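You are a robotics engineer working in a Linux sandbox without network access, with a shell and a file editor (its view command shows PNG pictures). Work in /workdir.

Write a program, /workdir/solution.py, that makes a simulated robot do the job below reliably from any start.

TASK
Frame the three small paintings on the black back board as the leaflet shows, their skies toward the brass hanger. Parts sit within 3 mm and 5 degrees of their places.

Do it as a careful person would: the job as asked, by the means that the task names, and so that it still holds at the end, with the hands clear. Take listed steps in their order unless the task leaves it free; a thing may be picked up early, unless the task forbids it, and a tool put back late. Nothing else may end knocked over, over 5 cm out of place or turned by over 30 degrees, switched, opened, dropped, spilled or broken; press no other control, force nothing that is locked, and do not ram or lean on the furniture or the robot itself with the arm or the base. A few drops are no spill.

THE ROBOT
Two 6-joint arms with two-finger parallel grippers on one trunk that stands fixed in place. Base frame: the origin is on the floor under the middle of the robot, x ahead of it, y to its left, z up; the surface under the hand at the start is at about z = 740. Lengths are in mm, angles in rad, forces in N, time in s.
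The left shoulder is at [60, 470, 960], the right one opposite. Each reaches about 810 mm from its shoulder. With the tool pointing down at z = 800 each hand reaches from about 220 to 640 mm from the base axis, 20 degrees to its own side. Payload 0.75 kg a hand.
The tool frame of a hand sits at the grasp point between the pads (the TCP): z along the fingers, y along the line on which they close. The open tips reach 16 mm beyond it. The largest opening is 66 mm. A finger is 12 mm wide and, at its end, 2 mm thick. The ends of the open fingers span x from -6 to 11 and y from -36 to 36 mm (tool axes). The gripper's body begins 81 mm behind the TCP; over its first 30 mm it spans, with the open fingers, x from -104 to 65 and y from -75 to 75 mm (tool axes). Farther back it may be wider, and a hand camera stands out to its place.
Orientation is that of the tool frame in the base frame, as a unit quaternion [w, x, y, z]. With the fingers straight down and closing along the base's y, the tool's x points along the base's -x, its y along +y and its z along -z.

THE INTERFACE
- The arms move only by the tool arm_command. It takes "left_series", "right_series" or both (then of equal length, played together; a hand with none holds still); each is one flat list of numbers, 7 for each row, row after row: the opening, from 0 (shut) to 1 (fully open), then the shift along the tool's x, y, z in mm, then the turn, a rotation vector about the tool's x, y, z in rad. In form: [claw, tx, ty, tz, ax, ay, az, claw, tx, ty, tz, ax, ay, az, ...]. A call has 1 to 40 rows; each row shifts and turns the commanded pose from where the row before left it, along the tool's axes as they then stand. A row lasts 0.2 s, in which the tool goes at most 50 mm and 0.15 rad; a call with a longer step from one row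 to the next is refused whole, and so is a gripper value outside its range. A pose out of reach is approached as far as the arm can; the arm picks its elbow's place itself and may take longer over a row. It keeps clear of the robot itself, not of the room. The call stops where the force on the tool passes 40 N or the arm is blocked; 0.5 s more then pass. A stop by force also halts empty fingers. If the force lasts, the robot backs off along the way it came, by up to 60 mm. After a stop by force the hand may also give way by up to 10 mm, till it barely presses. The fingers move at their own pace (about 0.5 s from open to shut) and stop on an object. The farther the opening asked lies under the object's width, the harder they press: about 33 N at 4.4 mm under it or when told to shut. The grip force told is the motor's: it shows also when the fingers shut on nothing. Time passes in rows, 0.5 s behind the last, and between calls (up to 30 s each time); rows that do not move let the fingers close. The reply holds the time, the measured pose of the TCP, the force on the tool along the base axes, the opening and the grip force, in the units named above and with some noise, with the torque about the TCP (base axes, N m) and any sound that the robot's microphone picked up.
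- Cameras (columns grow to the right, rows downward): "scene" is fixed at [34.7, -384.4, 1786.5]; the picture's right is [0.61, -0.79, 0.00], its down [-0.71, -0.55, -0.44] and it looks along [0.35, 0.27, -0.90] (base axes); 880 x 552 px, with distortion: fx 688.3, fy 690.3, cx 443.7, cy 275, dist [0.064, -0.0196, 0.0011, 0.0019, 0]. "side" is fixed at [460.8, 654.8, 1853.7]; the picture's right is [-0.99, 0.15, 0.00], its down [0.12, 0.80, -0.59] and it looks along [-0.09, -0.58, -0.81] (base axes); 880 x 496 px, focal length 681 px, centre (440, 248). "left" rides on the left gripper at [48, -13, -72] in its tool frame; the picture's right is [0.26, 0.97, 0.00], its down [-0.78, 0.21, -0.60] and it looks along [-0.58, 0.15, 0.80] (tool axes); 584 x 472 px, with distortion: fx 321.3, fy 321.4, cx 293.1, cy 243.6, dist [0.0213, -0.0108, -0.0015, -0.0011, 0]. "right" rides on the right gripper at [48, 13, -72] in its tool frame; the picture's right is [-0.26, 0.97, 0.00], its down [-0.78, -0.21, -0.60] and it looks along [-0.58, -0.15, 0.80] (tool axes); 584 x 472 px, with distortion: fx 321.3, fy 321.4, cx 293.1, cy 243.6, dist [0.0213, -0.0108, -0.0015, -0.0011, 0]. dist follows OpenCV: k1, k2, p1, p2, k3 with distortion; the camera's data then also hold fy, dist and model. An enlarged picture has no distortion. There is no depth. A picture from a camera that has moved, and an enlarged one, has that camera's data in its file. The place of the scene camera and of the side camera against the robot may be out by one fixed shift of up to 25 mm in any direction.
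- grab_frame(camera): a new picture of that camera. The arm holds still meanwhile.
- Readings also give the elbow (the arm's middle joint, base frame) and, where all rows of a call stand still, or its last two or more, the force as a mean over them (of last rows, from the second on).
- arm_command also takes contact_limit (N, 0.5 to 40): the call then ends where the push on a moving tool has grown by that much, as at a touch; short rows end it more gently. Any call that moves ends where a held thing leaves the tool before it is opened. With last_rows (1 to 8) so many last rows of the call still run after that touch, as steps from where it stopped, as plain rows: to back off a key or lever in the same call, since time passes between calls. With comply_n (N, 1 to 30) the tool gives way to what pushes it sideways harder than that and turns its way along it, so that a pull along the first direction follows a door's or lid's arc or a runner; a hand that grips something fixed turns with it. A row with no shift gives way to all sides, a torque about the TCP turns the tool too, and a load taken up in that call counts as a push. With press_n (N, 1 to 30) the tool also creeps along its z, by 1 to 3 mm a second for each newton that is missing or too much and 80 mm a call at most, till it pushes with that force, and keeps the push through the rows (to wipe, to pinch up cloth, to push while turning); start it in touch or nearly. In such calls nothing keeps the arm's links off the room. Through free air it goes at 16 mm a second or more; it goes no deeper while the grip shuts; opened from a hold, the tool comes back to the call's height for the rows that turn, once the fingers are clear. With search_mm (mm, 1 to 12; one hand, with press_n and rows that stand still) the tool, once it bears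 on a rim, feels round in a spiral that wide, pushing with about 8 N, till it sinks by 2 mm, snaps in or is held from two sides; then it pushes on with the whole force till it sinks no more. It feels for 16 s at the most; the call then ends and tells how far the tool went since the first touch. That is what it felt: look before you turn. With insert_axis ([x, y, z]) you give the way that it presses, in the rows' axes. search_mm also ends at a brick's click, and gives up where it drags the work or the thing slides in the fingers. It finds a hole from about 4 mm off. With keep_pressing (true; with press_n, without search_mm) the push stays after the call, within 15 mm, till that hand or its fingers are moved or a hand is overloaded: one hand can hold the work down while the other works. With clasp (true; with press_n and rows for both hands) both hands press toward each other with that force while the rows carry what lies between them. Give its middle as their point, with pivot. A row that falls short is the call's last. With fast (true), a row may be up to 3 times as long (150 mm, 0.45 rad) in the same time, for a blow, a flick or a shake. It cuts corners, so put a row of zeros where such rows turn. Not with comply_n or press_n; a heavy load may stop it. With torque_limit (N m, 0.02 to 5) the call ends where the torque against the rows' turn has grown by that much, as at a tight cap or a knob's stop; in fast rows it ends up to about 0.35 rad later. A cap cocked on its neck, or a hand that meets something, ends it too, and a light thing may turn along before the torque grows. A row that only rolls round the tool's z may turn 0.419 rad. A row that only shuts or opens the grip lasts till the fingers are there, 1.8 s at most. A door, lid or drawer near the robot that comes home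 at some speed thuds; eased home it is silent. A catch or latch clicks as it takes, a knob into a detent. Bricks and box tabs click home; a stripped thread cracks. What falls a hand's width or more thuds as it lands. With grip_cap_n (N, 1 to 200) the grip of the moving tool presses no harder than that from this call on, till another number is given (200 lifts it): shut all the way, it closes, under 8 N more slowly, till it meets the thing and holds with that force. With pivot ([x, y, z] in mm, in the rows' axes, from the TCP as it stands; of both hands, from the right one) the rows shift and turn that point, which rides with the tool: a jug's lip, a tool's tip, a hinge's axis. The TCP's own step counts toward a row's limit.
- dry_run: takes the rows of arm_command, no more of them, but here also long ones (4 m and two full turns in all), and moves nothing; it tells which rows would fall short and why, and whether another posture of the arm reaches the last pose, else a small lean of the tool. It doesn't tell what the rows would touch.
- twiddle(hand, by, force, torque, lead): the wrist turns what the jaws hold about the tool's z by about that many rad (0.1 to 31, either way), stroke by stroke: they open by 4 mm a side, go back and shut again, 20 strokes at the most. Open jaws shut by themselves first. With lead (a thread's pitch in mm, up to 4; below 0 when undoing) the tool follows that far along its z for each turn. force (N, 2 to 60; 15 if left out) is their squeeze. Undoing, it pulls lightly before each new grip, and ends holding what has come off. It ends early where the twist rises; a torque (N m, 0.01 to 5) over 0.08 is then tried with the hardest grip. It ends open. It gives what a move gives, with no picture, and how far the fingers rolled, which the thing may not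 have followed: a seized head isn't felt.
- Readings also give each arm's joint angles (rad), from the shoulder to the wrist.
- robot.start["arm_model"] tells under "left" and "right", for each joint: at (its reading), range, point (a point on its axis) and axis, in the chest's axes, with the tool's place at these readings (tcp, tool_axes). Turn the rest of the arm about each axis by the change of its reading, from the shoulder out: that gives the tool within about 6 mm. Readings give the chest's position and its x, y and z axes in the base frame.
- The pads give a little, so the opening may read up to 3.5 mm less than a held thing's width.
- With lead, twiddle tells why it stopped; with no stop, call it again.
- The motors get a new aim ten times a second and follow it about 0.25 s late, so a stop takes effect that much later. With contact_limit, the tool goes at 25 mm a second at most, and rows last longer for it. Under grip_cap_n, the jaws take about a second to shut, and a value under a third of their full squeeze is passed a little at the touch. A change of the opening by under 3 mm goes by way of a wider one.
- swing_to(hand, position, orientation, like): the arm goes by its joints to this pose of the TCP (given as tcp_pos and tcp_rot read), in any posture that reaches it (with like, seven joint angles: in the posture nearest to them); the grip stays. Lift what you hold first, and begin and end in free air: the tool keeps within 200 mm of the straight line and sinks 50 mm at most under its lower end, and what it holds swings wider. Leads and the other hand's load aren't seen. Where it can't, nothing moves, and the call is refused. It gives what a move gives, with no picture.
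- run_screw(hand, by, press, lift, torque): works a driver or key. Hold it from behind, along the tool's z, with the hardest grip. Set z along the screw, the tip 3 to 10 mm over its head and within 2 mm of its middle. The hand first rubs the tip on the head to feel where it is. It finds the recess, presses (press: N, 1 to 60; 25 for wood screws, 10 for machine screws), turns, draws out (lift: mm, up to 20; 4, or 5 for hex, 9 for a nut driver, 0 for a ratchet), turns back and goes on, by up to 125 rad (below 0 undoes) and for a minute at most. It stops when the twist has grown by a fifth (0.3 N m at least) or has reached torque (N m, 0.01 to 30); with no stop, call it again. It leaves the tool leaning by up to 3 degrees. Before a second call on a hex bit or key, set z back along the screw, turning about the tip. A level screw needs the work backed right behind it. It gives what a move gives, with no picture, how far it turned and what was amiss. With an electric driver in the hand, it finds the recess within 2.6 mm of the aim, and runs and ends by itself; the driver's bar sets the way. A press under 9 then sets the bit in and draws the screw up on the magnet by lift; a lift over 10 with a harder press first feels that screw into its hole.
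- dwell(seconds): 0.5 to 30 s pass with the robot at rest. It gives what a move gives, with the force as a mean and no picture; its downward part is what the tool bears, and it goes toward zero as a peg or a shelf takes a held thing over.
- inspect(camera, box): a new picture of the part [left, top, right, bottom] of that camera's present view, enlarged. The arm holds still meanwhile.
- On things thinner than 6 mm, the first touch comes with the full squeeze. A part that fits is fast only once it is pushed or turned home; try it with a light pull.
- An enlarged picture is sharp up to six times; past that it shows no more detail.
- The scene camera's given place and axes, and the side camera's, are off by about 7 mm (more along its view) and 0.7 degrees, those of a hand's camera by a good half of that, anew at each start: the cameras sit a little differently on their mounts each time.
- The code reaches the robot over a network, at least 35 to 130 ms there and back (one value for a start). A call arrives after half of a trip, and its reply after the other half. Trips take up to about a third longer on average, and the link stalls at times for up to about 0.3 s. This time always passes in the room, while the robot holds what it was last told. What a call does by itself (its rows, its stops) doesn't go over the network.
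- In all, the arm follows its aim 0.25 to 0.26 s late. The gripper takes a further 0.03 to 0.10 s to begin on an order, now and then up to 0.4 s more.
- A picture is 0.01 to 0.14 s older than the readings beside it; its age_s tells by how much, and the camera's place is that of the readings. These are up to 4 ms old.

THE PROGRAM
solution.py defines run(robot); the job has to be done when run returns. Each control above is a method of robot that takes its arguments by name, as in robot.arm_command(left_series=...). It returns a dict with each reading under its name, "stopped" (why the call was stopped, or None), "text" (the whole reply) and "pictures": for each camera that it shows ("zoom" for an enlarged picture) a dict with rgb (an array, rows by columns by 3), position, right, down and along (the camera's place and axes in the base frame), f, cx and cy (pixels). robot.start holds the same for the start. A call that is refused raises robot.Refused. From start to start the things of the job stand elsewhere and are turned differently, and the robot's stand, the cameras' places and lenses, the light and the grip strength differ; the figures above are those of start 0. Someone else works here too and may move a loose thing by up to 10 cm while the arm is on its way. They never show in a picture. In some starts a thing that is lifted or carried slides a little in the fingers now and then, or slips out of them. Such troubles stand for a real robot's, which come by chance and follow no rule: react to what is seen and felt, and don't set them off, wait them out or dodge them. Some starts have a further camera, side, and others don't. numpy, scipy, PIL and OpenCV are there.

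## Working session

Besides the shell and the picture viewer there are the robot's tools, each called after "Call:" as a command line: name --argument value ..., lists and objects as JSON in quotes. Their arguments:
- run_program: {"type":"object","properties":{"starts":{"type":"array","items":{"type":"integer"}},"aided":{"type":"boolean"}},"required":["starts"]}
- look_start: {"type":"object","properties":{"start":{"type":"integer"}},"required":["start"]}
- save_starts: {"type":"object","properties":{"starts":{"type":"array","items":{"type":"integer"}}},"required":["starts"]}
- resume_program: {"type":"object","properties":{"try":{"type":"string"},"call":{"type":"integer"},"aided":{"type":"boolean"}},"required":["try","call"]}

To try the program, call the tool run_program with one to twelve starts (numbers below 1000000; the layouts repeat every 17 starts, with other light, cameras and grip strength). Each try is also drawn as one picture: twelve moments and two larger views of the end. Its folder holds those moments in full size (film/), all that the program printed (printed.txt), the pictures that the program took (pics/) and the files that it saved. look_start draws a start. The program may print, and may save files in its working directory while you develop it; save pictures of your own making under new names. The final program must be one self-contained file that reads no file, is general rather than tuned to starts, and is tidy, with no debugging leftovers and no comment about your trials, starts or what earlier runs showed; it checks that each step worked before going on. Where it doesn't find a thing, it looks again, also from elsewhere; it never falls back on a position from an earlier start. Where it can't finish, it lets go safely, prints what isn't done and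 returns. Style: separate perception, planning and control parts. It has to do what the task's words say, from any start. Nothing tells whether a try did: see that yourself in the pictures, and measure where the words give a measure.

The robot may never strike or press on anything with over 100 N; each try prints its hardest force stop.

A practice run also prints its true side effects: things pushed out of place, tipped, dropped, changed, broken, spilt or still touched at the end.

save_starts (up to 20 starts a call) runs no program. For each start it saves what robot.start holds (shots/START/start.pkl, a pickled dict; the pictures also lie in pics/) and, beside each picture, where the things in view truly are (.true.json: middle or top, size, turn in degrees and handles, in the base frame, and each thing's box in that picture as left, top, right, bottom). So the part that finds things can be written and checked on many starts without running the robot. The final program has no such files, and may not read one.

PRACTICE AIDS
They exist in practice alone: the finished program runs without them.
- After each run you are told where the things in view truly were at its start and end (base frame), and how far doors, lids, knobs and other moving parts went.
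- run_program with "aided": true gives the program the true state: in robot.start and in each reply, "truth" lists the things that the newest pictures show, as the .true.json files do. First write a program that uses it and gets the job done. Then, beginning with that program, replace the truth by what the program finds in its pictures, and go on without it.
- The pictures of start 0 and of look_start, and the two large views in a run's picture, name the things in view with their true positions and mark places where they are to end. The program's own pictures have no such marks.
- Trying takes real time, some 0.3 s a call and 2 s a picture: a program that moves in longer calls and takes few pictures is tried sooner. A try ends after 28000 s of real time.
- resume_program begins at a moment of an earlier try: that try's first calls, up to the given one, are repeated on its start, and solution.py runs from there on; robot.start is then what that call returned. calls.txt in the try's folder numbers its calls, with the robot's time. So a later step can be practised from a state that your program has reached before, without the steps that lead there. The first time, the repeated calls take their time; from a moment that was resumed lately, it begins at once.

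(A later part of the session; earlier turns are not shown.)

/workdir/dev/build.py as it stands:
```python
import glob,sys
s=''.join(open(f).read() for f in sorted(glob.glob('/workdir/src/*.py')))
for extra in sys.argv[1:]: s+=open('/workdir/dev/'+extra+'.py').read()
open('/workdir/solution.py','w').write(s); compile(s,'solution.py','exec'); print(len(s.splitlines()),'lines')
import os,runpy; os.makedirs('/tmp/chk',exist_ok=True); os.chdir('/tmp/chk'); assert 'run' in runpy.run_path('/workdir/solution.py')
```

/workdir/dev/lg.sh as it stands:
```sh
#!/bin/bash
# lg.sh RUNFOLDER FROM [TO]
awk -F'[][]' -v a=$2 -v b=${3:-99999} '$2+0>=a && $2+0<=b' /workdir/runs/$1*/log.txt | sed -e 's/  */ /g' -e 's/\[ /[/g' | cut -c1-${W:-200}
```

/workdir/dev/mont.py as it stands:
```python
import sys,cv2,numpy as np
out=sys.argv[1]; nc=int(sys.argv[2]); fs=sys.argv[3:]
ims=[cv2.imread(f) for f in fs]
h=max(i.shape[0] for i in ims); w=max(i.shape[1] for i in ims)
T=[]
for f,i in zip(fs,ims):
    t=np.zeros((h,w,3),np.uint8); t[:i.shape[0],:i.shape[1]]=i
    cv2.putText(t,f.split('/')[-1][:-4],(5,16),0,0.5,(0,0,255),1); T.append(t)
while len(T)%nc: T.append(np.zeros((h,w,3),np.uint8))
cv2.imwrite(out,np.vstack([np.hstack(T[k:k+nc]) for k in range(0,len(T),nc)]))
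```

View /workdir/v/m.png

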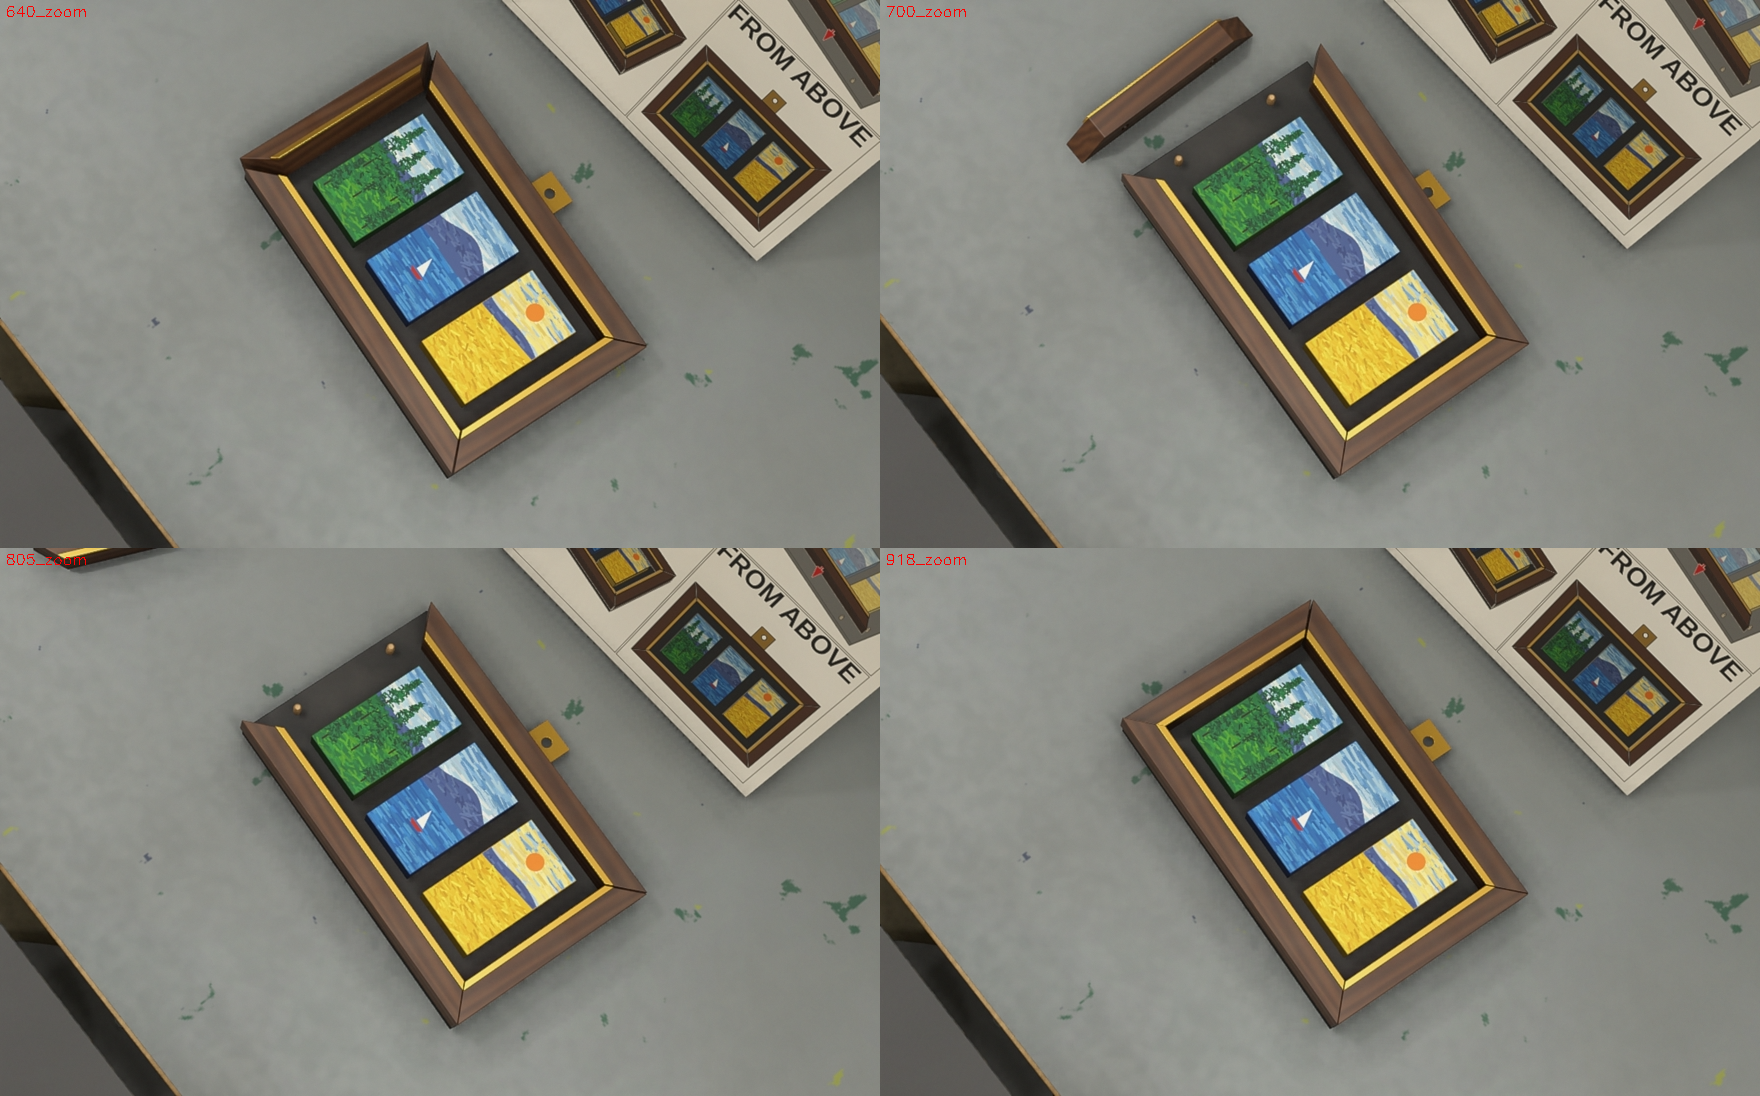

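View /workdir/v/m2.png

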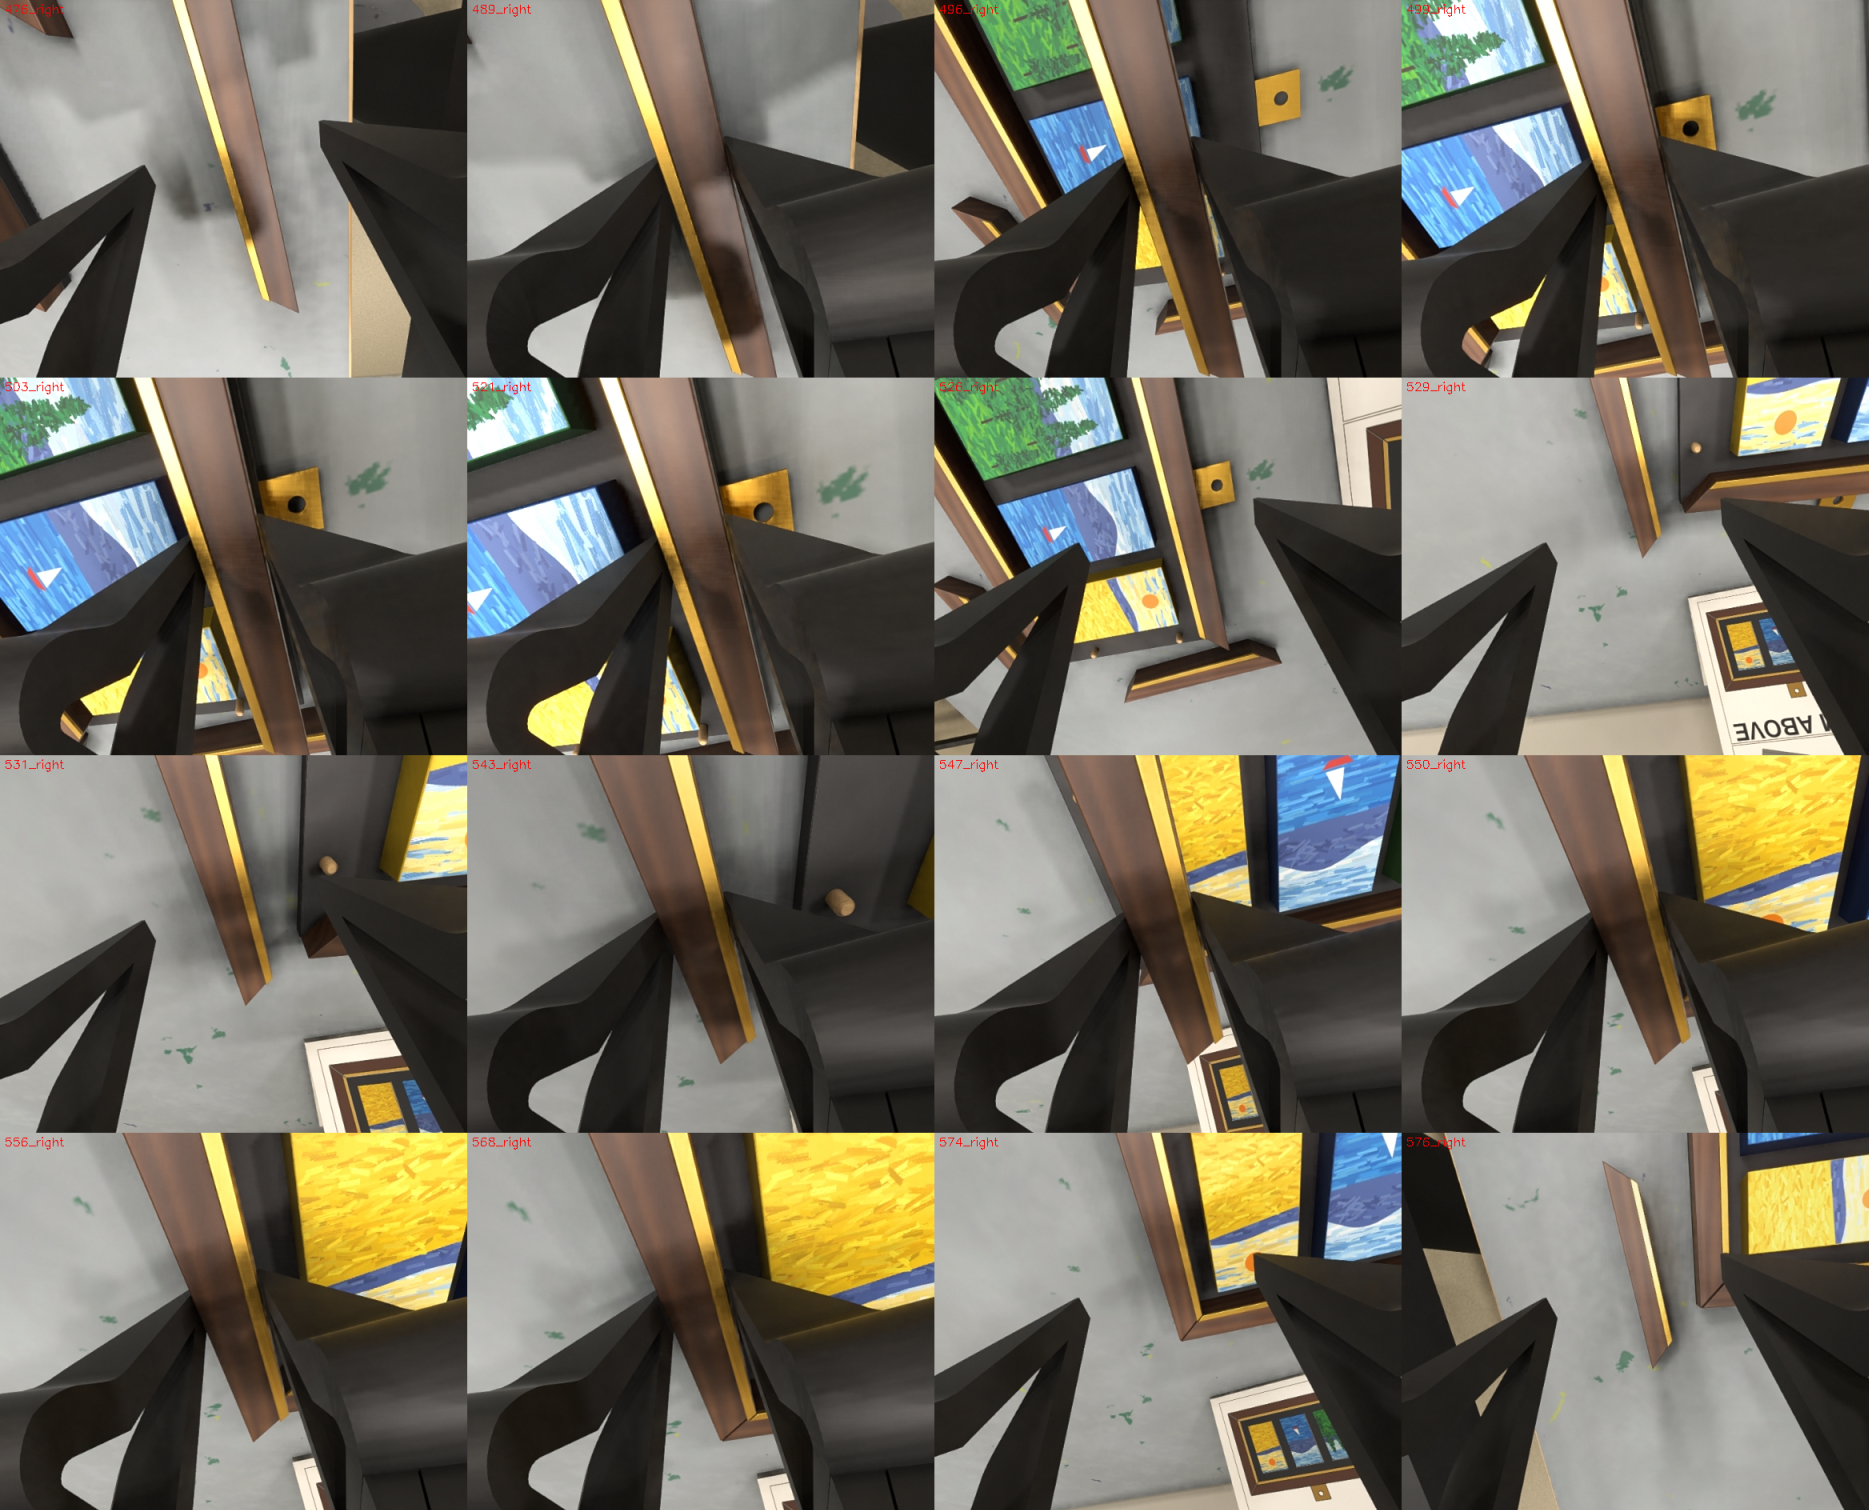

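```bash
cd /workdir; P=runs/040_start94/pics; python3 dev/mont.py v/m2.png 4 $P/{418,422,425,433,465,470,474,600,610,627,632}_right.png $P/{645,668,673,676}_left.png $P/{704,722,761}_right.png $P/{894,912}_left.png; python3 -c "
import cv2;i=cv2.imread('/workdir/v/m2.png');cv2.imwrite('/workdir/v/m2.png',cv2.resize(i,None,fx=0.8,fy=0.8,interpolation=cv2.INTER_AREA))"; cat dev/debug.py; python3 dev/build.py debug
```

```text
# ---------------- development only ----------------
import pickle, time, traceback
np.set_printoptions(precision=2, suppress=True, linewidth=220)
_CAP = 1800; MOST_SETBACKS = 12
_LOG = open("log.txt", "w"); _STATE = {"call": 0, "pic": 0, "truth": [], "t": 0}
def trace(*a):
    if a and a[0] in ("down", "push"): a = (a[0], a[1], a[2] * [1, 1, 1, 57.3, 57.3, 57.3])
    print(f"[{_STATE['call']}]", *a, file=_LOG, flush=True)
class _Robot:
    def __init__(s, r): s.r = r; s.start = r.start; s.Refused = r.Refused; _STATE["truth"] = r.start.get("truth", [])
    def __getattr__(s, n):
        def f(**k):
            if _STATE["call"] > _CAP: raise RuntimeError("call cap")
            _STATE["call"] += 1; rep = getattr(s.r, n)(**k)
            if rep.get("stopped"): trace("STOPPED", rep["stopped"], rep["text"][:300])
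            elif n == "arm_command" and not rep["text"].startswith("t:"): trace("TEXT", rep["text"].split("\nt:")[0][:200])
            if "truth" in rep and rep.get("pictures"): _STATE["truth"] = rep["truth"]
            if rep.get("pictures"): _STATE["pic"] += 1
            return rep
        return f
def _truth(thing, at):
    best = None
    for tr in _STATE["truth"]:
        n = tr["name"].replace(" frame", "")
        if n != thing.kind.name: continue
        T = flat_pose(*tr["centre"][:2], tr["foot_top_z"][0], deg(tr["yaw"]))
        T = T @ pose((0, -13, 0)) if thing.kind is BOARD else T @ flat_pose(0, 0, 0, deg(90)) if thing.kind in PAINTINGS else T
        d = difference(T, at) * [1, 1, 1, 57.3, 57.3, 57.3]
        if best is None or np.linalg.norm(d[:3]) < np.linalg.norm(best[:3]): best = d
    return "" if best is None else f"err {best.round(1)}"
_fit, _accept, _follow, _do, _cal = Eyes.fit, Eyes.accept, Arm.follow, Job.do, Eyes.calibrate
_SNAPS = {}
def _snap(eyes, picture):
    w = eyes.world; places = [p for step in STEPS for _, p in step]
    _SNAPS[_STATE["call"]] = dict(k=getattr(picture, "k", _STATE["pic"]), name=picture.name, gains=dict(eyes.gains), value=list(w.value.values()), cov=np.float32(w.covariance), joints=dict(w.read_joints), opening=dict(w.opening), truth=_STATE["truth"],
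        things=[(t.known, t.holder, None if t.place is None else [p is t.place for p in places].index(True)) for t in w.things], rolled=[([t.kind.upright] + t.kind.upright.rolled).index(t.kind) for t in w.things])
_prep = Eyes.prepare
def _dprep(s, picture):
    picture.k = _STATE["pic"]; picture = _prep(s, picture); _snap(s, picture); return picture
Eyes.prepare = _dprep
def _dfit(s, picture, thing, kind, at, cov):
    if not hasattr(picture, "fits"): picture.fits = []; picture.call = _STATE["call"]; _snap(s, picture)
    f = _fit(s, picture, thing, kind, at, cov)
    picture.fits.append(f)
    trace(f"  fit {picture.name} {thing.kind.name[:5]}{'' if kind is kind.upright else '@%d' % kind.upright.rolled.index(kind)}{'*' if thing.holder else ''} sup {f.support:.2f} wk {f.weakest:.2f} n {f.count:.0f} lk {f.likeness:.2f} v {f.in_view:.2f} d", difference(at, f.at) * [1, 1, 1, 57.3, 57.3, 57.3])
    im = picture.raw[:, :, ::-1].copy()
    for g in picture.fits:
        if g.samples is None: continue
        e = g.samples
        for p, a in zip(picture.distort(e.pixels), e.agrees):
            cv2.circle(im, tuple(int(v) for v in np.rint((p - 0.5) * 16)), 18, (0, 255, 0) if a else (0, 0, 255), -1, cv2.LINE_AA, 4)
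    cv2.imwrite(f"fit_{picture.call:03d}.jpg", im)
    return f
def _daccept(s, picture, thing, fit):
    m = s.world.surprise(picture, thing, fit); _accept(s, picture, thing, fit)
    r = s.world.rows[thing]
    trace(f"     surprise {m:.0f} sd", np.sqrt(np.diag(s.world.covariance[r, r])) * [1, 1, 1, 57.3, 57.3, 57.3], _truth(thing, s.world.pose_of(thing)))
def _dfollow(s, tools, free=True):
    q0 = s.joints; _follow(s, tools, free); T = np.asarray(tools)[-1]; g = s.world.joints_to_read(s.side, T)
    trace(f"  mv {s.side[0]} n{len(tools)} to", T[:3, 3].round(), "miss", (s.tool - T)[:3, 3].round(1), "dq", np.round(1000 * (g - q0)).astype(int), "e", np.round(1000 * (s.joints - g), 1))
_creep, _nudge = Arm.creep, Arm.nudge
def _dcreep(s, goal, held=np.eye(4), *a, **k):
    hist = []
    def note():
        e = difference(goal, s.tool @ held); v = goal[:3, :3] @ e[:3] if goal[2, 2] < 0.99 else e[:3]
        hist.append(f"{v[0]:.1f},{v[1]:.1f},{v[2]:.1f}/{1000 * e[5]:.0f}")
    def nudge(a, b): _nudge(s, a, b); note()
    note(); s.nudge = nudge
    try: ok = _creep(s, goal, held, *a, **k)
    finally: del s.nudge
    trace("  creep", (s.tool @ held)[2, 3] < goal[2, 3] + 1, len(hist) - 1, "z", goal[2, 3].round(), " ".join(hist)); return ok
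Arm.creep = _dcreep
def _ddo(s, mv):
    trace("MOVE", mv.thing.kind.name, mv.side, f"lean {np.degrees(np.arcsin(mv.grasp[2, 0])):.0f} off {mv.grasp[0, 3]:.0f} cost {mv.cost:.1f}", "place" if mv.spot is None else (mv.spot[:2, 3], np.degrees(yaw_of(mv.spot)).round()))
    _do(s, mv)
def _dcal(s, picture):
    ok = _cal(s, picture); trace("  mount", picture.name, ok, difference(CAMERA_MOUNT[picture.name], s.world.value[picture.name]) * [1, 1, 1, 57.3, 57.3, 57.3], "joints", np.round(1000 * s.world.value["joints", picture.name])); return ok
_seat = Eyes.check_seat
def _dseat(s, picture, part):
    wanted = s.world.expect(picture, s.world.board)[0] @ part.place
    ok = _seat(s, picture, part); f = picture.fits[-1]
    trace("  SEAT", picture.name, part.kind.name, ok, "shift %.1f" % (f.apparent_shift(wanted) if f.samples is not None else -1)); return ok
Eyes.check_seat = _dseat
_push = Arm.push
def _dpush(s, force):
    _push(s, force); trace("  pushed", force, s.tool[:3, 3].round(1))
Arm.push = _dpush
_print = print
def print(*a, **k):
    if "file" in k: return _print(*a, **k)
    trace("PRINT", *a); _print(f"[{_STATE['call']}]", str(a[0])[:70])
Eyes.fit, Eyes.accept, Arm.follow, Job.do, Eyes.calibrate = _dfit, _daccept, _dfollow, _ddo, _dcal
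_run = run
def run(robot):
    t0 = time.time()
    try: _run(_Robot(robot))
    except Exception:
        trace(traceback.format_exc()); print(traceback.format_exc()[-70:])
    pickle.dump(_SNAPS, open("snaps.pkl", "wb"))
    trace("real time", time.time() - t0, "cpu", time.process_time())
2260 lines
```

View /workdir/v/m2.png

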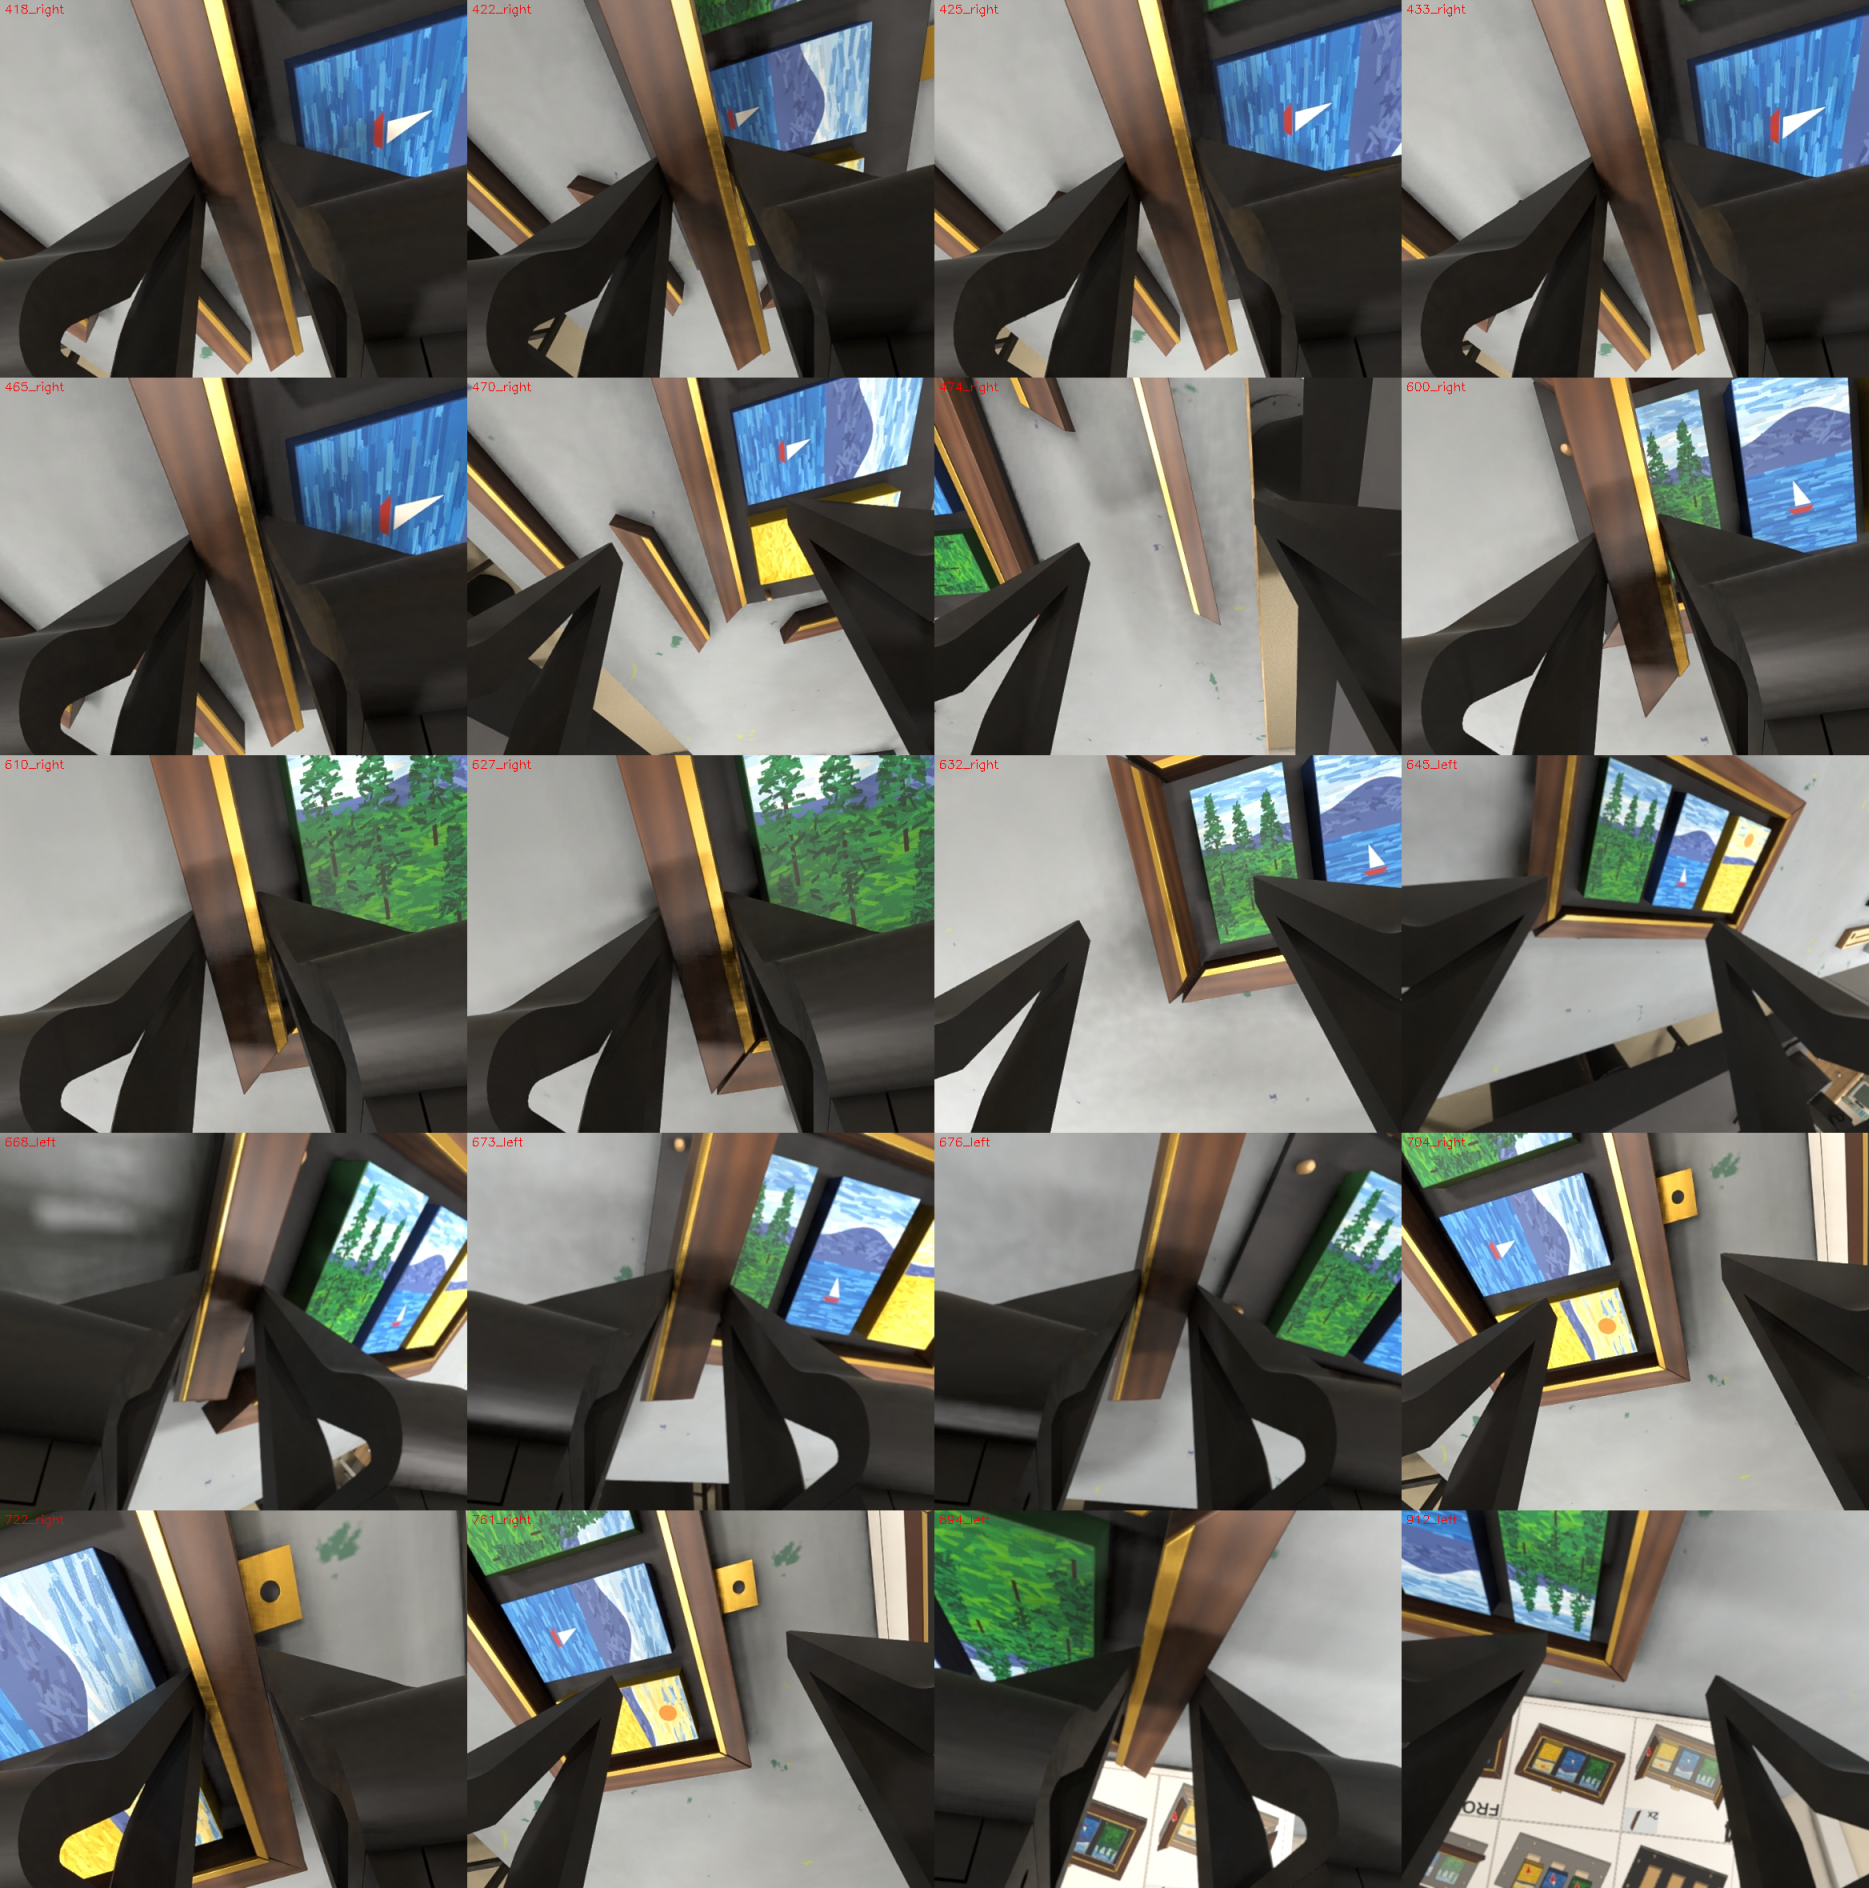

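Call:
run_program --starts '[94]' --aided true

```text
start 94: the program ran to its end; ended at 884 s after 568 calls; force stops 1, the hardest at 40 N; side effects: none; picture: runs/041_start94/film.png
truly, at the start (base frame, mm): back board middle [492.0, -101.0, 750.0], turned -97.0 degrees; forest painting middle [402.0, 180.0, 749.0], turned -25.0 degrees; lake painting middle [373.0, 304.0, 749.0], turned -122.0 degrees; field painting middle [550.0, 193.0, 749.0], turned -72.0 degrees; long frame moulding middle [261.0, -55.0, 751.0], turned -87.0 degrees; long frame moulding middle [318.0, -484.0, 751.0], turned 126.0 degrees; short frame moulding middle [508.0, -276.0, 751.0], turned 3.0 degrees; short frame moulding middle [344.0, -190.0, 751.0], turned -87.0 degrees
truly, at the end (base frame, mm): back board middle [489.0, -101.0, 750.0], turned -96.0 degrees; forest painting middle [484.0, -31.0, 760.0], turned -96.0 degrees; lake painting middle [476.0, -100.0, 760.0], turned -96.0 degrees; field painting middle [469.0, -170.0, 760.0], turned -96.0 degrees; long frame moulding middle [549.0, -107.0, 762.0], turned 84.0 degrees; long frame moulding middle [404.0, -92.0, 762.0], turned -96.0 degrees; short frame moulding middle [464.0, -221.0, 762.0], turned -6.0 degrees; short frame moulding middle [489.0, 21.0, 762.0], turned 174.0 degrees; grooved ledge middle [335.0, -765.0, 748.0], turned -88.0 degrees; square collar middle [425.0, -700.0, 753.0], turned -97.0 degrees; square collar middle [425.0, -765.0, 753.0], turned -83.0 degrees; easel post middle [525.0, -725.0, 851.0], turned -90.0 degrees; easel post middle [525.0, -795.0, 851.0], turned -90.0 degrees
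[482] Setback: the right arm was stopped: stopped in row 2 (right hand): the
[568] The triptych is framed.
```

```bash
cd /workdir; grep -n -E "MOVE|PRINT|STOPPED|SEAT" runs/041_start94/log.txt | cut -c1-200; W=330 dev/lg.sh 041_start94 455 483
```

```text
64:[28] MOVE forest painting left lean 25 off -17 cost 5.6 place
107:[73]   SEAT left forest painting True shift 0.2
108:[73] MOVE field painting left lean 0 off 3 cost 6.8 (array([340., -10.]), np.float64(90.0))
128:[109] MOVE field painting right lean 0 off 3 cost 3.0 place
172:[159]   SEAT right field painting True shift 0.3
173:[159] MOVE lake painting left lean 0 off 3 cost 6.7 (array([315.,  15.]), np.float64(-90.0))
193:[197] MOVE lake painting right lean 0 off 3 cost 3.0 place
241:[248]   SEAT right lake painting True shift 0.2
242:[248] MOVE long moulding right lean 0 off 3 cost 3.0 place
284:[303]   SEAT right long moulding True shift 0.2
285:[303] MOVE long moulding right lean 10 off -4 cost 5.2 place
326:[355]   SEAT right long moulding True shift 0.3
327:[355] MOVE short moulding right lean 0 off 3 cost 3.0 place
367:[414]   SEAT right short moulding True shift 0.3
368:[414] MOVE short moulding right lean 25 off 36 cost 6.4 place
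398:[482] STOPPED stopped in row 2 (right hand): the force on the tool passed its limit at 40 N (the readings are from after the stop); the commanded pose is now the measured one t: 741.3
407:[482] PRINT Setback: the right arm was stopped: stopped in row 2 (right hand): the force on the tool passed its limit at 40 N (the readings are from after the stop); the commanded pose is now the 
421:[507]   SEAT scene forest painting True shift 0.4
423:[507]   SEAT scene lake painting True shift 0.3
425:[507]   SEAT scene field painting True shift 0.2
427:[507]   SEAT scene long moulding True shift 0.4
429:[507]   SEAT scene long moulding True shift 0.3
431:[507]   SEAT scene short moulding True shift 0.4
434:[508] MOVE short moulding left lean 10 off 19 cost 3.9 place
474:[562]   SEAT left short moulding True shift 0.2
479:[568]   SEAT scene forest painting True shift 0.3
481:[568]   SEAT scene lake painting True shift 0.4
483:[568]   SEAT scene field painting True shift 0.2
485:[568]   SEAT scene long moulding True shift 0.2
487:[568]   SEAT scene long moulding True shift 0.4
489:[568]   SEAT scene short moulding True shift 0.2
491:[568]   SEAT scene short moulding True shift 0.2
492:[568] PRINT The triptych is framed.
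[475] creep False 24 z 751.0 2.8,-1.5,14.2/-5 1.9,-0.5,14.1/-6 1.8,-0.8,14.2/-3 -0.3,-0.1,14.4/-5 -0.7,-1.3,14.5/-2 -0.9,1.2,11.8/-7 -3.4,-3.3,22.2/-11 -1.0,-0.2,15.1/-8 -0.9,-0.3,15.1/-10 -0.6,0.5,7.7/-6 -0.4,0.4,9.0/-7 0.3,-1.5,10.8/-11 0.1,-1.9,10.8/-14 0.9,-0.5,10.7/-15 1.1,-0.3,10.8/-15 1.1,-0.4,10.8/-15 1.1,-0.3,10.7/-15 1
[482] STOPPED stopped in row 2 (right hand): the force on the tool passed its limit at 40 N (the readings are from after the stop); the commanded pose is now the measured one t: 741.3
[482] PRINT Setback: the right arm was stopped: stopped in row 2 (right hand): the force on the tool passed its limit at 40 N (the readings are from after the stop); the commanded pose is now the measured one.
[483] mv r n2 to [447. 28. 816.] miss [0.5 -3.8 -1.7] dq [-2 -58 3 12 44 -23] e [-4.2 -7.7 19.7 1.1 -2.5 0. ]
```

```bash
cd /workdir; W=700 dev/lg.sh 041_start94 414 482 | cut -c1-700; sed -n 398,406p runs/041_start94/log.txt; ls runs/041_start94/*.jpg | tail -22 | xargs -n1 basename | tr '\n' ' '
```

```text
[414] fit right back sup 0.97 wk 0.96 n 209 lk 0.92 v 0.29 d [0.76 0.45 -0.25 0.21 -0.16 -0.1 ]
[414] surprise 2 sd [0.46 0.48 0.13 0.04 0.04 0.08] err [1.9 -7.6 -0.2 -0. 0.1 0.5]
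[414] fit right short sup 1.00 wk 1.00 n 78 lk 0.87 v 0.78 d [-0.33 -0.05 2.14 -0.55 0.22 -0.1 ]
[414] SEAT right short moulding True shift 0.3
[414] MOVE short moulding right lean 25 off 36 cost 6.4 place
[415] mv r n22 to [338. -227. 880.] miss [0.5 2.1 2.6] dq [-44 -408 640 576 -355 967] e [5.3 -9.8 5.5 8. -15.2 3. ]
[416] fit right short sup 1.00 wk 1.00 n 81 lk 0.61 v 0.96 d [1.12 -1.53 1.59 -0.14 0. 0.02]
[416] surprise 8 sd [0.42 0.45 0.14 0.05 0.05 0.1 ] err [0.9 -7.4 0.1 -0. 0. -0.3]
[417] mv r n4 to [338. -227. 800.] miss [-1.2 1. -1.7] dq [-8 219 52 211 -194 -281] e [6.5 4.6 -1.2 -6. -3.6 3.9]
[418] fit right short sup 0.99 wk 0.99 n 96 lk 0.58 v 0.71 d [-0.29 -1.25 1.61 -0.12 -0.01 0.04]
[418] surprise 8 sd [0.41 0.45 0.14 0.05 0.05 0.1 ] err [0.7 -7.4 0.2 -0. 0. -0.3]
[419] mv r n2 to [338. -227. 784.] miss [-2.1 0.5 0.7] dq [-7 43 3 66 -31 -78] e [4.8 -3.4 0.3 -14.8 5.2 20. ]
[431] creep True 12 z 761.0 -2.1,0.5,23.7/2 -2.2,-0.9,21.0/5 -2.8,-1.6,19.1/6 -3.4,-2.0,17.3/9 -1.1,-2.7,15.7/11 -0.1,-1.8,14.9/13 0.2,-1.3,12.2/12 0.1,-0.0,10.0/13 0.0,1.1,8.4/11 -0.2,0.0,6.4/13 -0.9,0.2,3.2/8 -1.2,0.3,1.0/6 -0.2,1.0,0.0/9
[433] fit right short* sup 1.00 wk 1.00 n 114 lk 0.55 v 0.53 d [-0.33 0.17 0.79 -1.22 0.17 0.32]
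[433] surprise 3 sd [0.3 0.31 0.41 0.8 0.33 0.12] err [0.1 -8.2 -0.1 -1.3 0.1 -0.2]
[434] mv r n3 to [340. -225. 816.] miss [1.1 1.6 3.8] dq [7 -169 7 -195 89 224] e [0.1 -7.4 -4.8 -0.8 7.5 -0.9]
[437] mv r n81 to [447. -10. 816.] miss [-3.7 0.5 -6.9] dq [466 677 -1257 -1135 545 -3338] e [5.2 11.4 -0.3 2. 1.8 5.2]
[438] mv r n2 to [447. -10. 842.] miss [1. -0.5 -4.5] dq [-6 -48 -18 10 46 -30] e [-0.5 16.5 -16.7 -2.5 11.4 -10.7]
[439] fit right back sup 0.92 wk 0.90 n 128 lk 0.83 v 0.19 d [-0.72 -0.73 0.64 0.35 -0.15 -0.06]
[439] surprise 5 sd [0.43 0.46 0.13 0.04 0.04 0.08] err [1.7 -7.4 -0.2 -0. 0.1 0.5]
[439] fit right short* sup 0.97 wk 0.97 n 120 lk 0.81 v 0.54 d [0.06 0.26 -0.03 0.53 0.12 -0.1 ]
[439] surprise 1 sd [0.22 0.16 0.3 0.37 0.29 0.09] err [7.9 1.9 1.5 1. -0.2 -0.1]
[440] mv r n3 to [451. 30. 807.] miss [-1.9 -1. -4.2] dq [28 251 -393 19 125 -20] e [1.6 8.9 -5.2 1.1 8.7 -3.9]
[441] mv r n2 to [451. 30. 798.] miss [1.7 -0.4 -2.2] dq [-2 2 13 -3 -26 11] e [-0.8 9.5 -10.1 -6. 0.6 -2. ]
[442] fit right back sup 0.86 wk 0.85 n 60 lk 0.79 v 0.09 d [-1.41 -1. -0.05 0.25 -0.37 -0.2 ]
[442] surprise 12 sd [0.42 0.46 0.13 0.04 0.04 0.08] err [1.5 -7.3 -0.3 -0. 0.1 0.5]
[442] fit right short* sup 1.00 wk 1.00 n 121 lk 0.81 v 0.53 d [0.01 -0.02 0.09 -0.13 0.22 -0.06]
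[442] surprise 0 sd [0.19 0.15 0.26 0.37 0.26 0.07] err [7.5 1. 1.7 -0.2 0.3 -0.2]
[450] creep True 8 z 767.0 -1.5,0.1,8.7/5 -3.5,-1.1,15.5/0 -2.9,0.3,13.4/-3 -3.0,-0.2,12.3/-3 -2.9,-0.3,16.4/-7 -1.1,2.0,6.4/-4 0.2,-0.1,10.6/-6 -0.6,-2.1,12.3/-4 2.5,3.2,-2.1/-6
[451] fit right back sup 0.90 wk 0.89 n 58 lk 0.82 v 0.08 d [-0.56 -0.67 -0.29 0.07 0.35 -0.09]
[451] surprise 3 sd [0.42 0.45 0.13 0.04 0.04 0.08] err [1.6 -7.3 -0.3 -0. 0.1 0.5]
[451] fit right short* sup 0.99 wk 0.99 n 121 lk 0.81 v 0.53 d [0.02 -0.01 0.12 -0.09 0.15 -0.05]
[451] surprise 0 sd [0.18 0.15 0.24 0.36 0.24 0.06] err [8.1 1.1 2.2 0.3 -0.1 0.2]
[475] creep False 24 z 751.0 2.8,-1.5,14.2/-5 1.9,-0.5,14.1/-6 1.8,-0.8,14.2/-3 -0.3,-0.1,14.4/-5 -0.7,-1.3,14.5/-2 -0.9,1.2,11.8/-7 -3.4,-3.3,22.2/-11 -1.0,-0.2,15.1/-8 -0.9,-0.3,15.1/-10 -0.6,0.5,7.7/-6 -0.4,0.4,9.0/-7 0.3,-1.5,10.8/-11 0.1,-1.9,10.8/-14 0.9,-0.5,10.7/-15 1.1,-0.3,10.8/-15 1.1,-0.4,10.8/-15 1.1,-0.3,10.7/-15 1.1,-0.4,10.7/-13 1.1,-0.4,10.7/-12 -1.2,-0.0,11.7/-13 -1.3,0.1,11.5/-13 -0.7,0.6,8.3/-7 -0.6,0.6,8.3/-7 -0.6,0.6,8.2/-7 -2.0,-1.6,13.0/-12
[482] STOPPED stopped in row 2 (right hand): the force on the tool passed its limit at 40 N (the readings are from after the stop); the commanded pose is now the measured one t: 741.3
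[482] PRINT Setback: the right arm was stopped: stopped in row 2 (right hand): the force on the tool passed its limit at 40 N (the readings are from after the stop); the commanded pose is now the measured one.
[482] STOPPED stopped in row 2 (right hand): the force on the tool passed its limit at 40 N (the readings are from after the stop); the commanded pose is now the measured one t: 741.3
left_tcp_pos: [173.5, 666.2, 1053.4]
left_tcp_rot: [0.002, -0.502, 0.865, -0.013]
left_contact_force: [-1.0, -1.1, 0.2]
left_ft_torque: [0.03, 0.01, -0.01]
left_gripper_width: 66.0
left_finger_force: 0.0
left_joint angles: [-1.068, -0.431, 0.0, 2.016, 0.024, 1.567, -0.016]
left_elbow: [26.8
fit_381.jpg fit_386.jpg fit_409.jpg fit_414.jpg fit_416.jpg fit_418.jpg fit_433.jpg fit_439.jpg fit_442.jpg fit_451.jpg fit_485.jpg fit_507.jpg fit_508.jpg fit_511.jpg fit_513.jpg fit_526.jpg fit_530.jpg fit_533.jpg fit_541.jpg fit_557.jpg fit_562.jpg fit_568.jpg 
```

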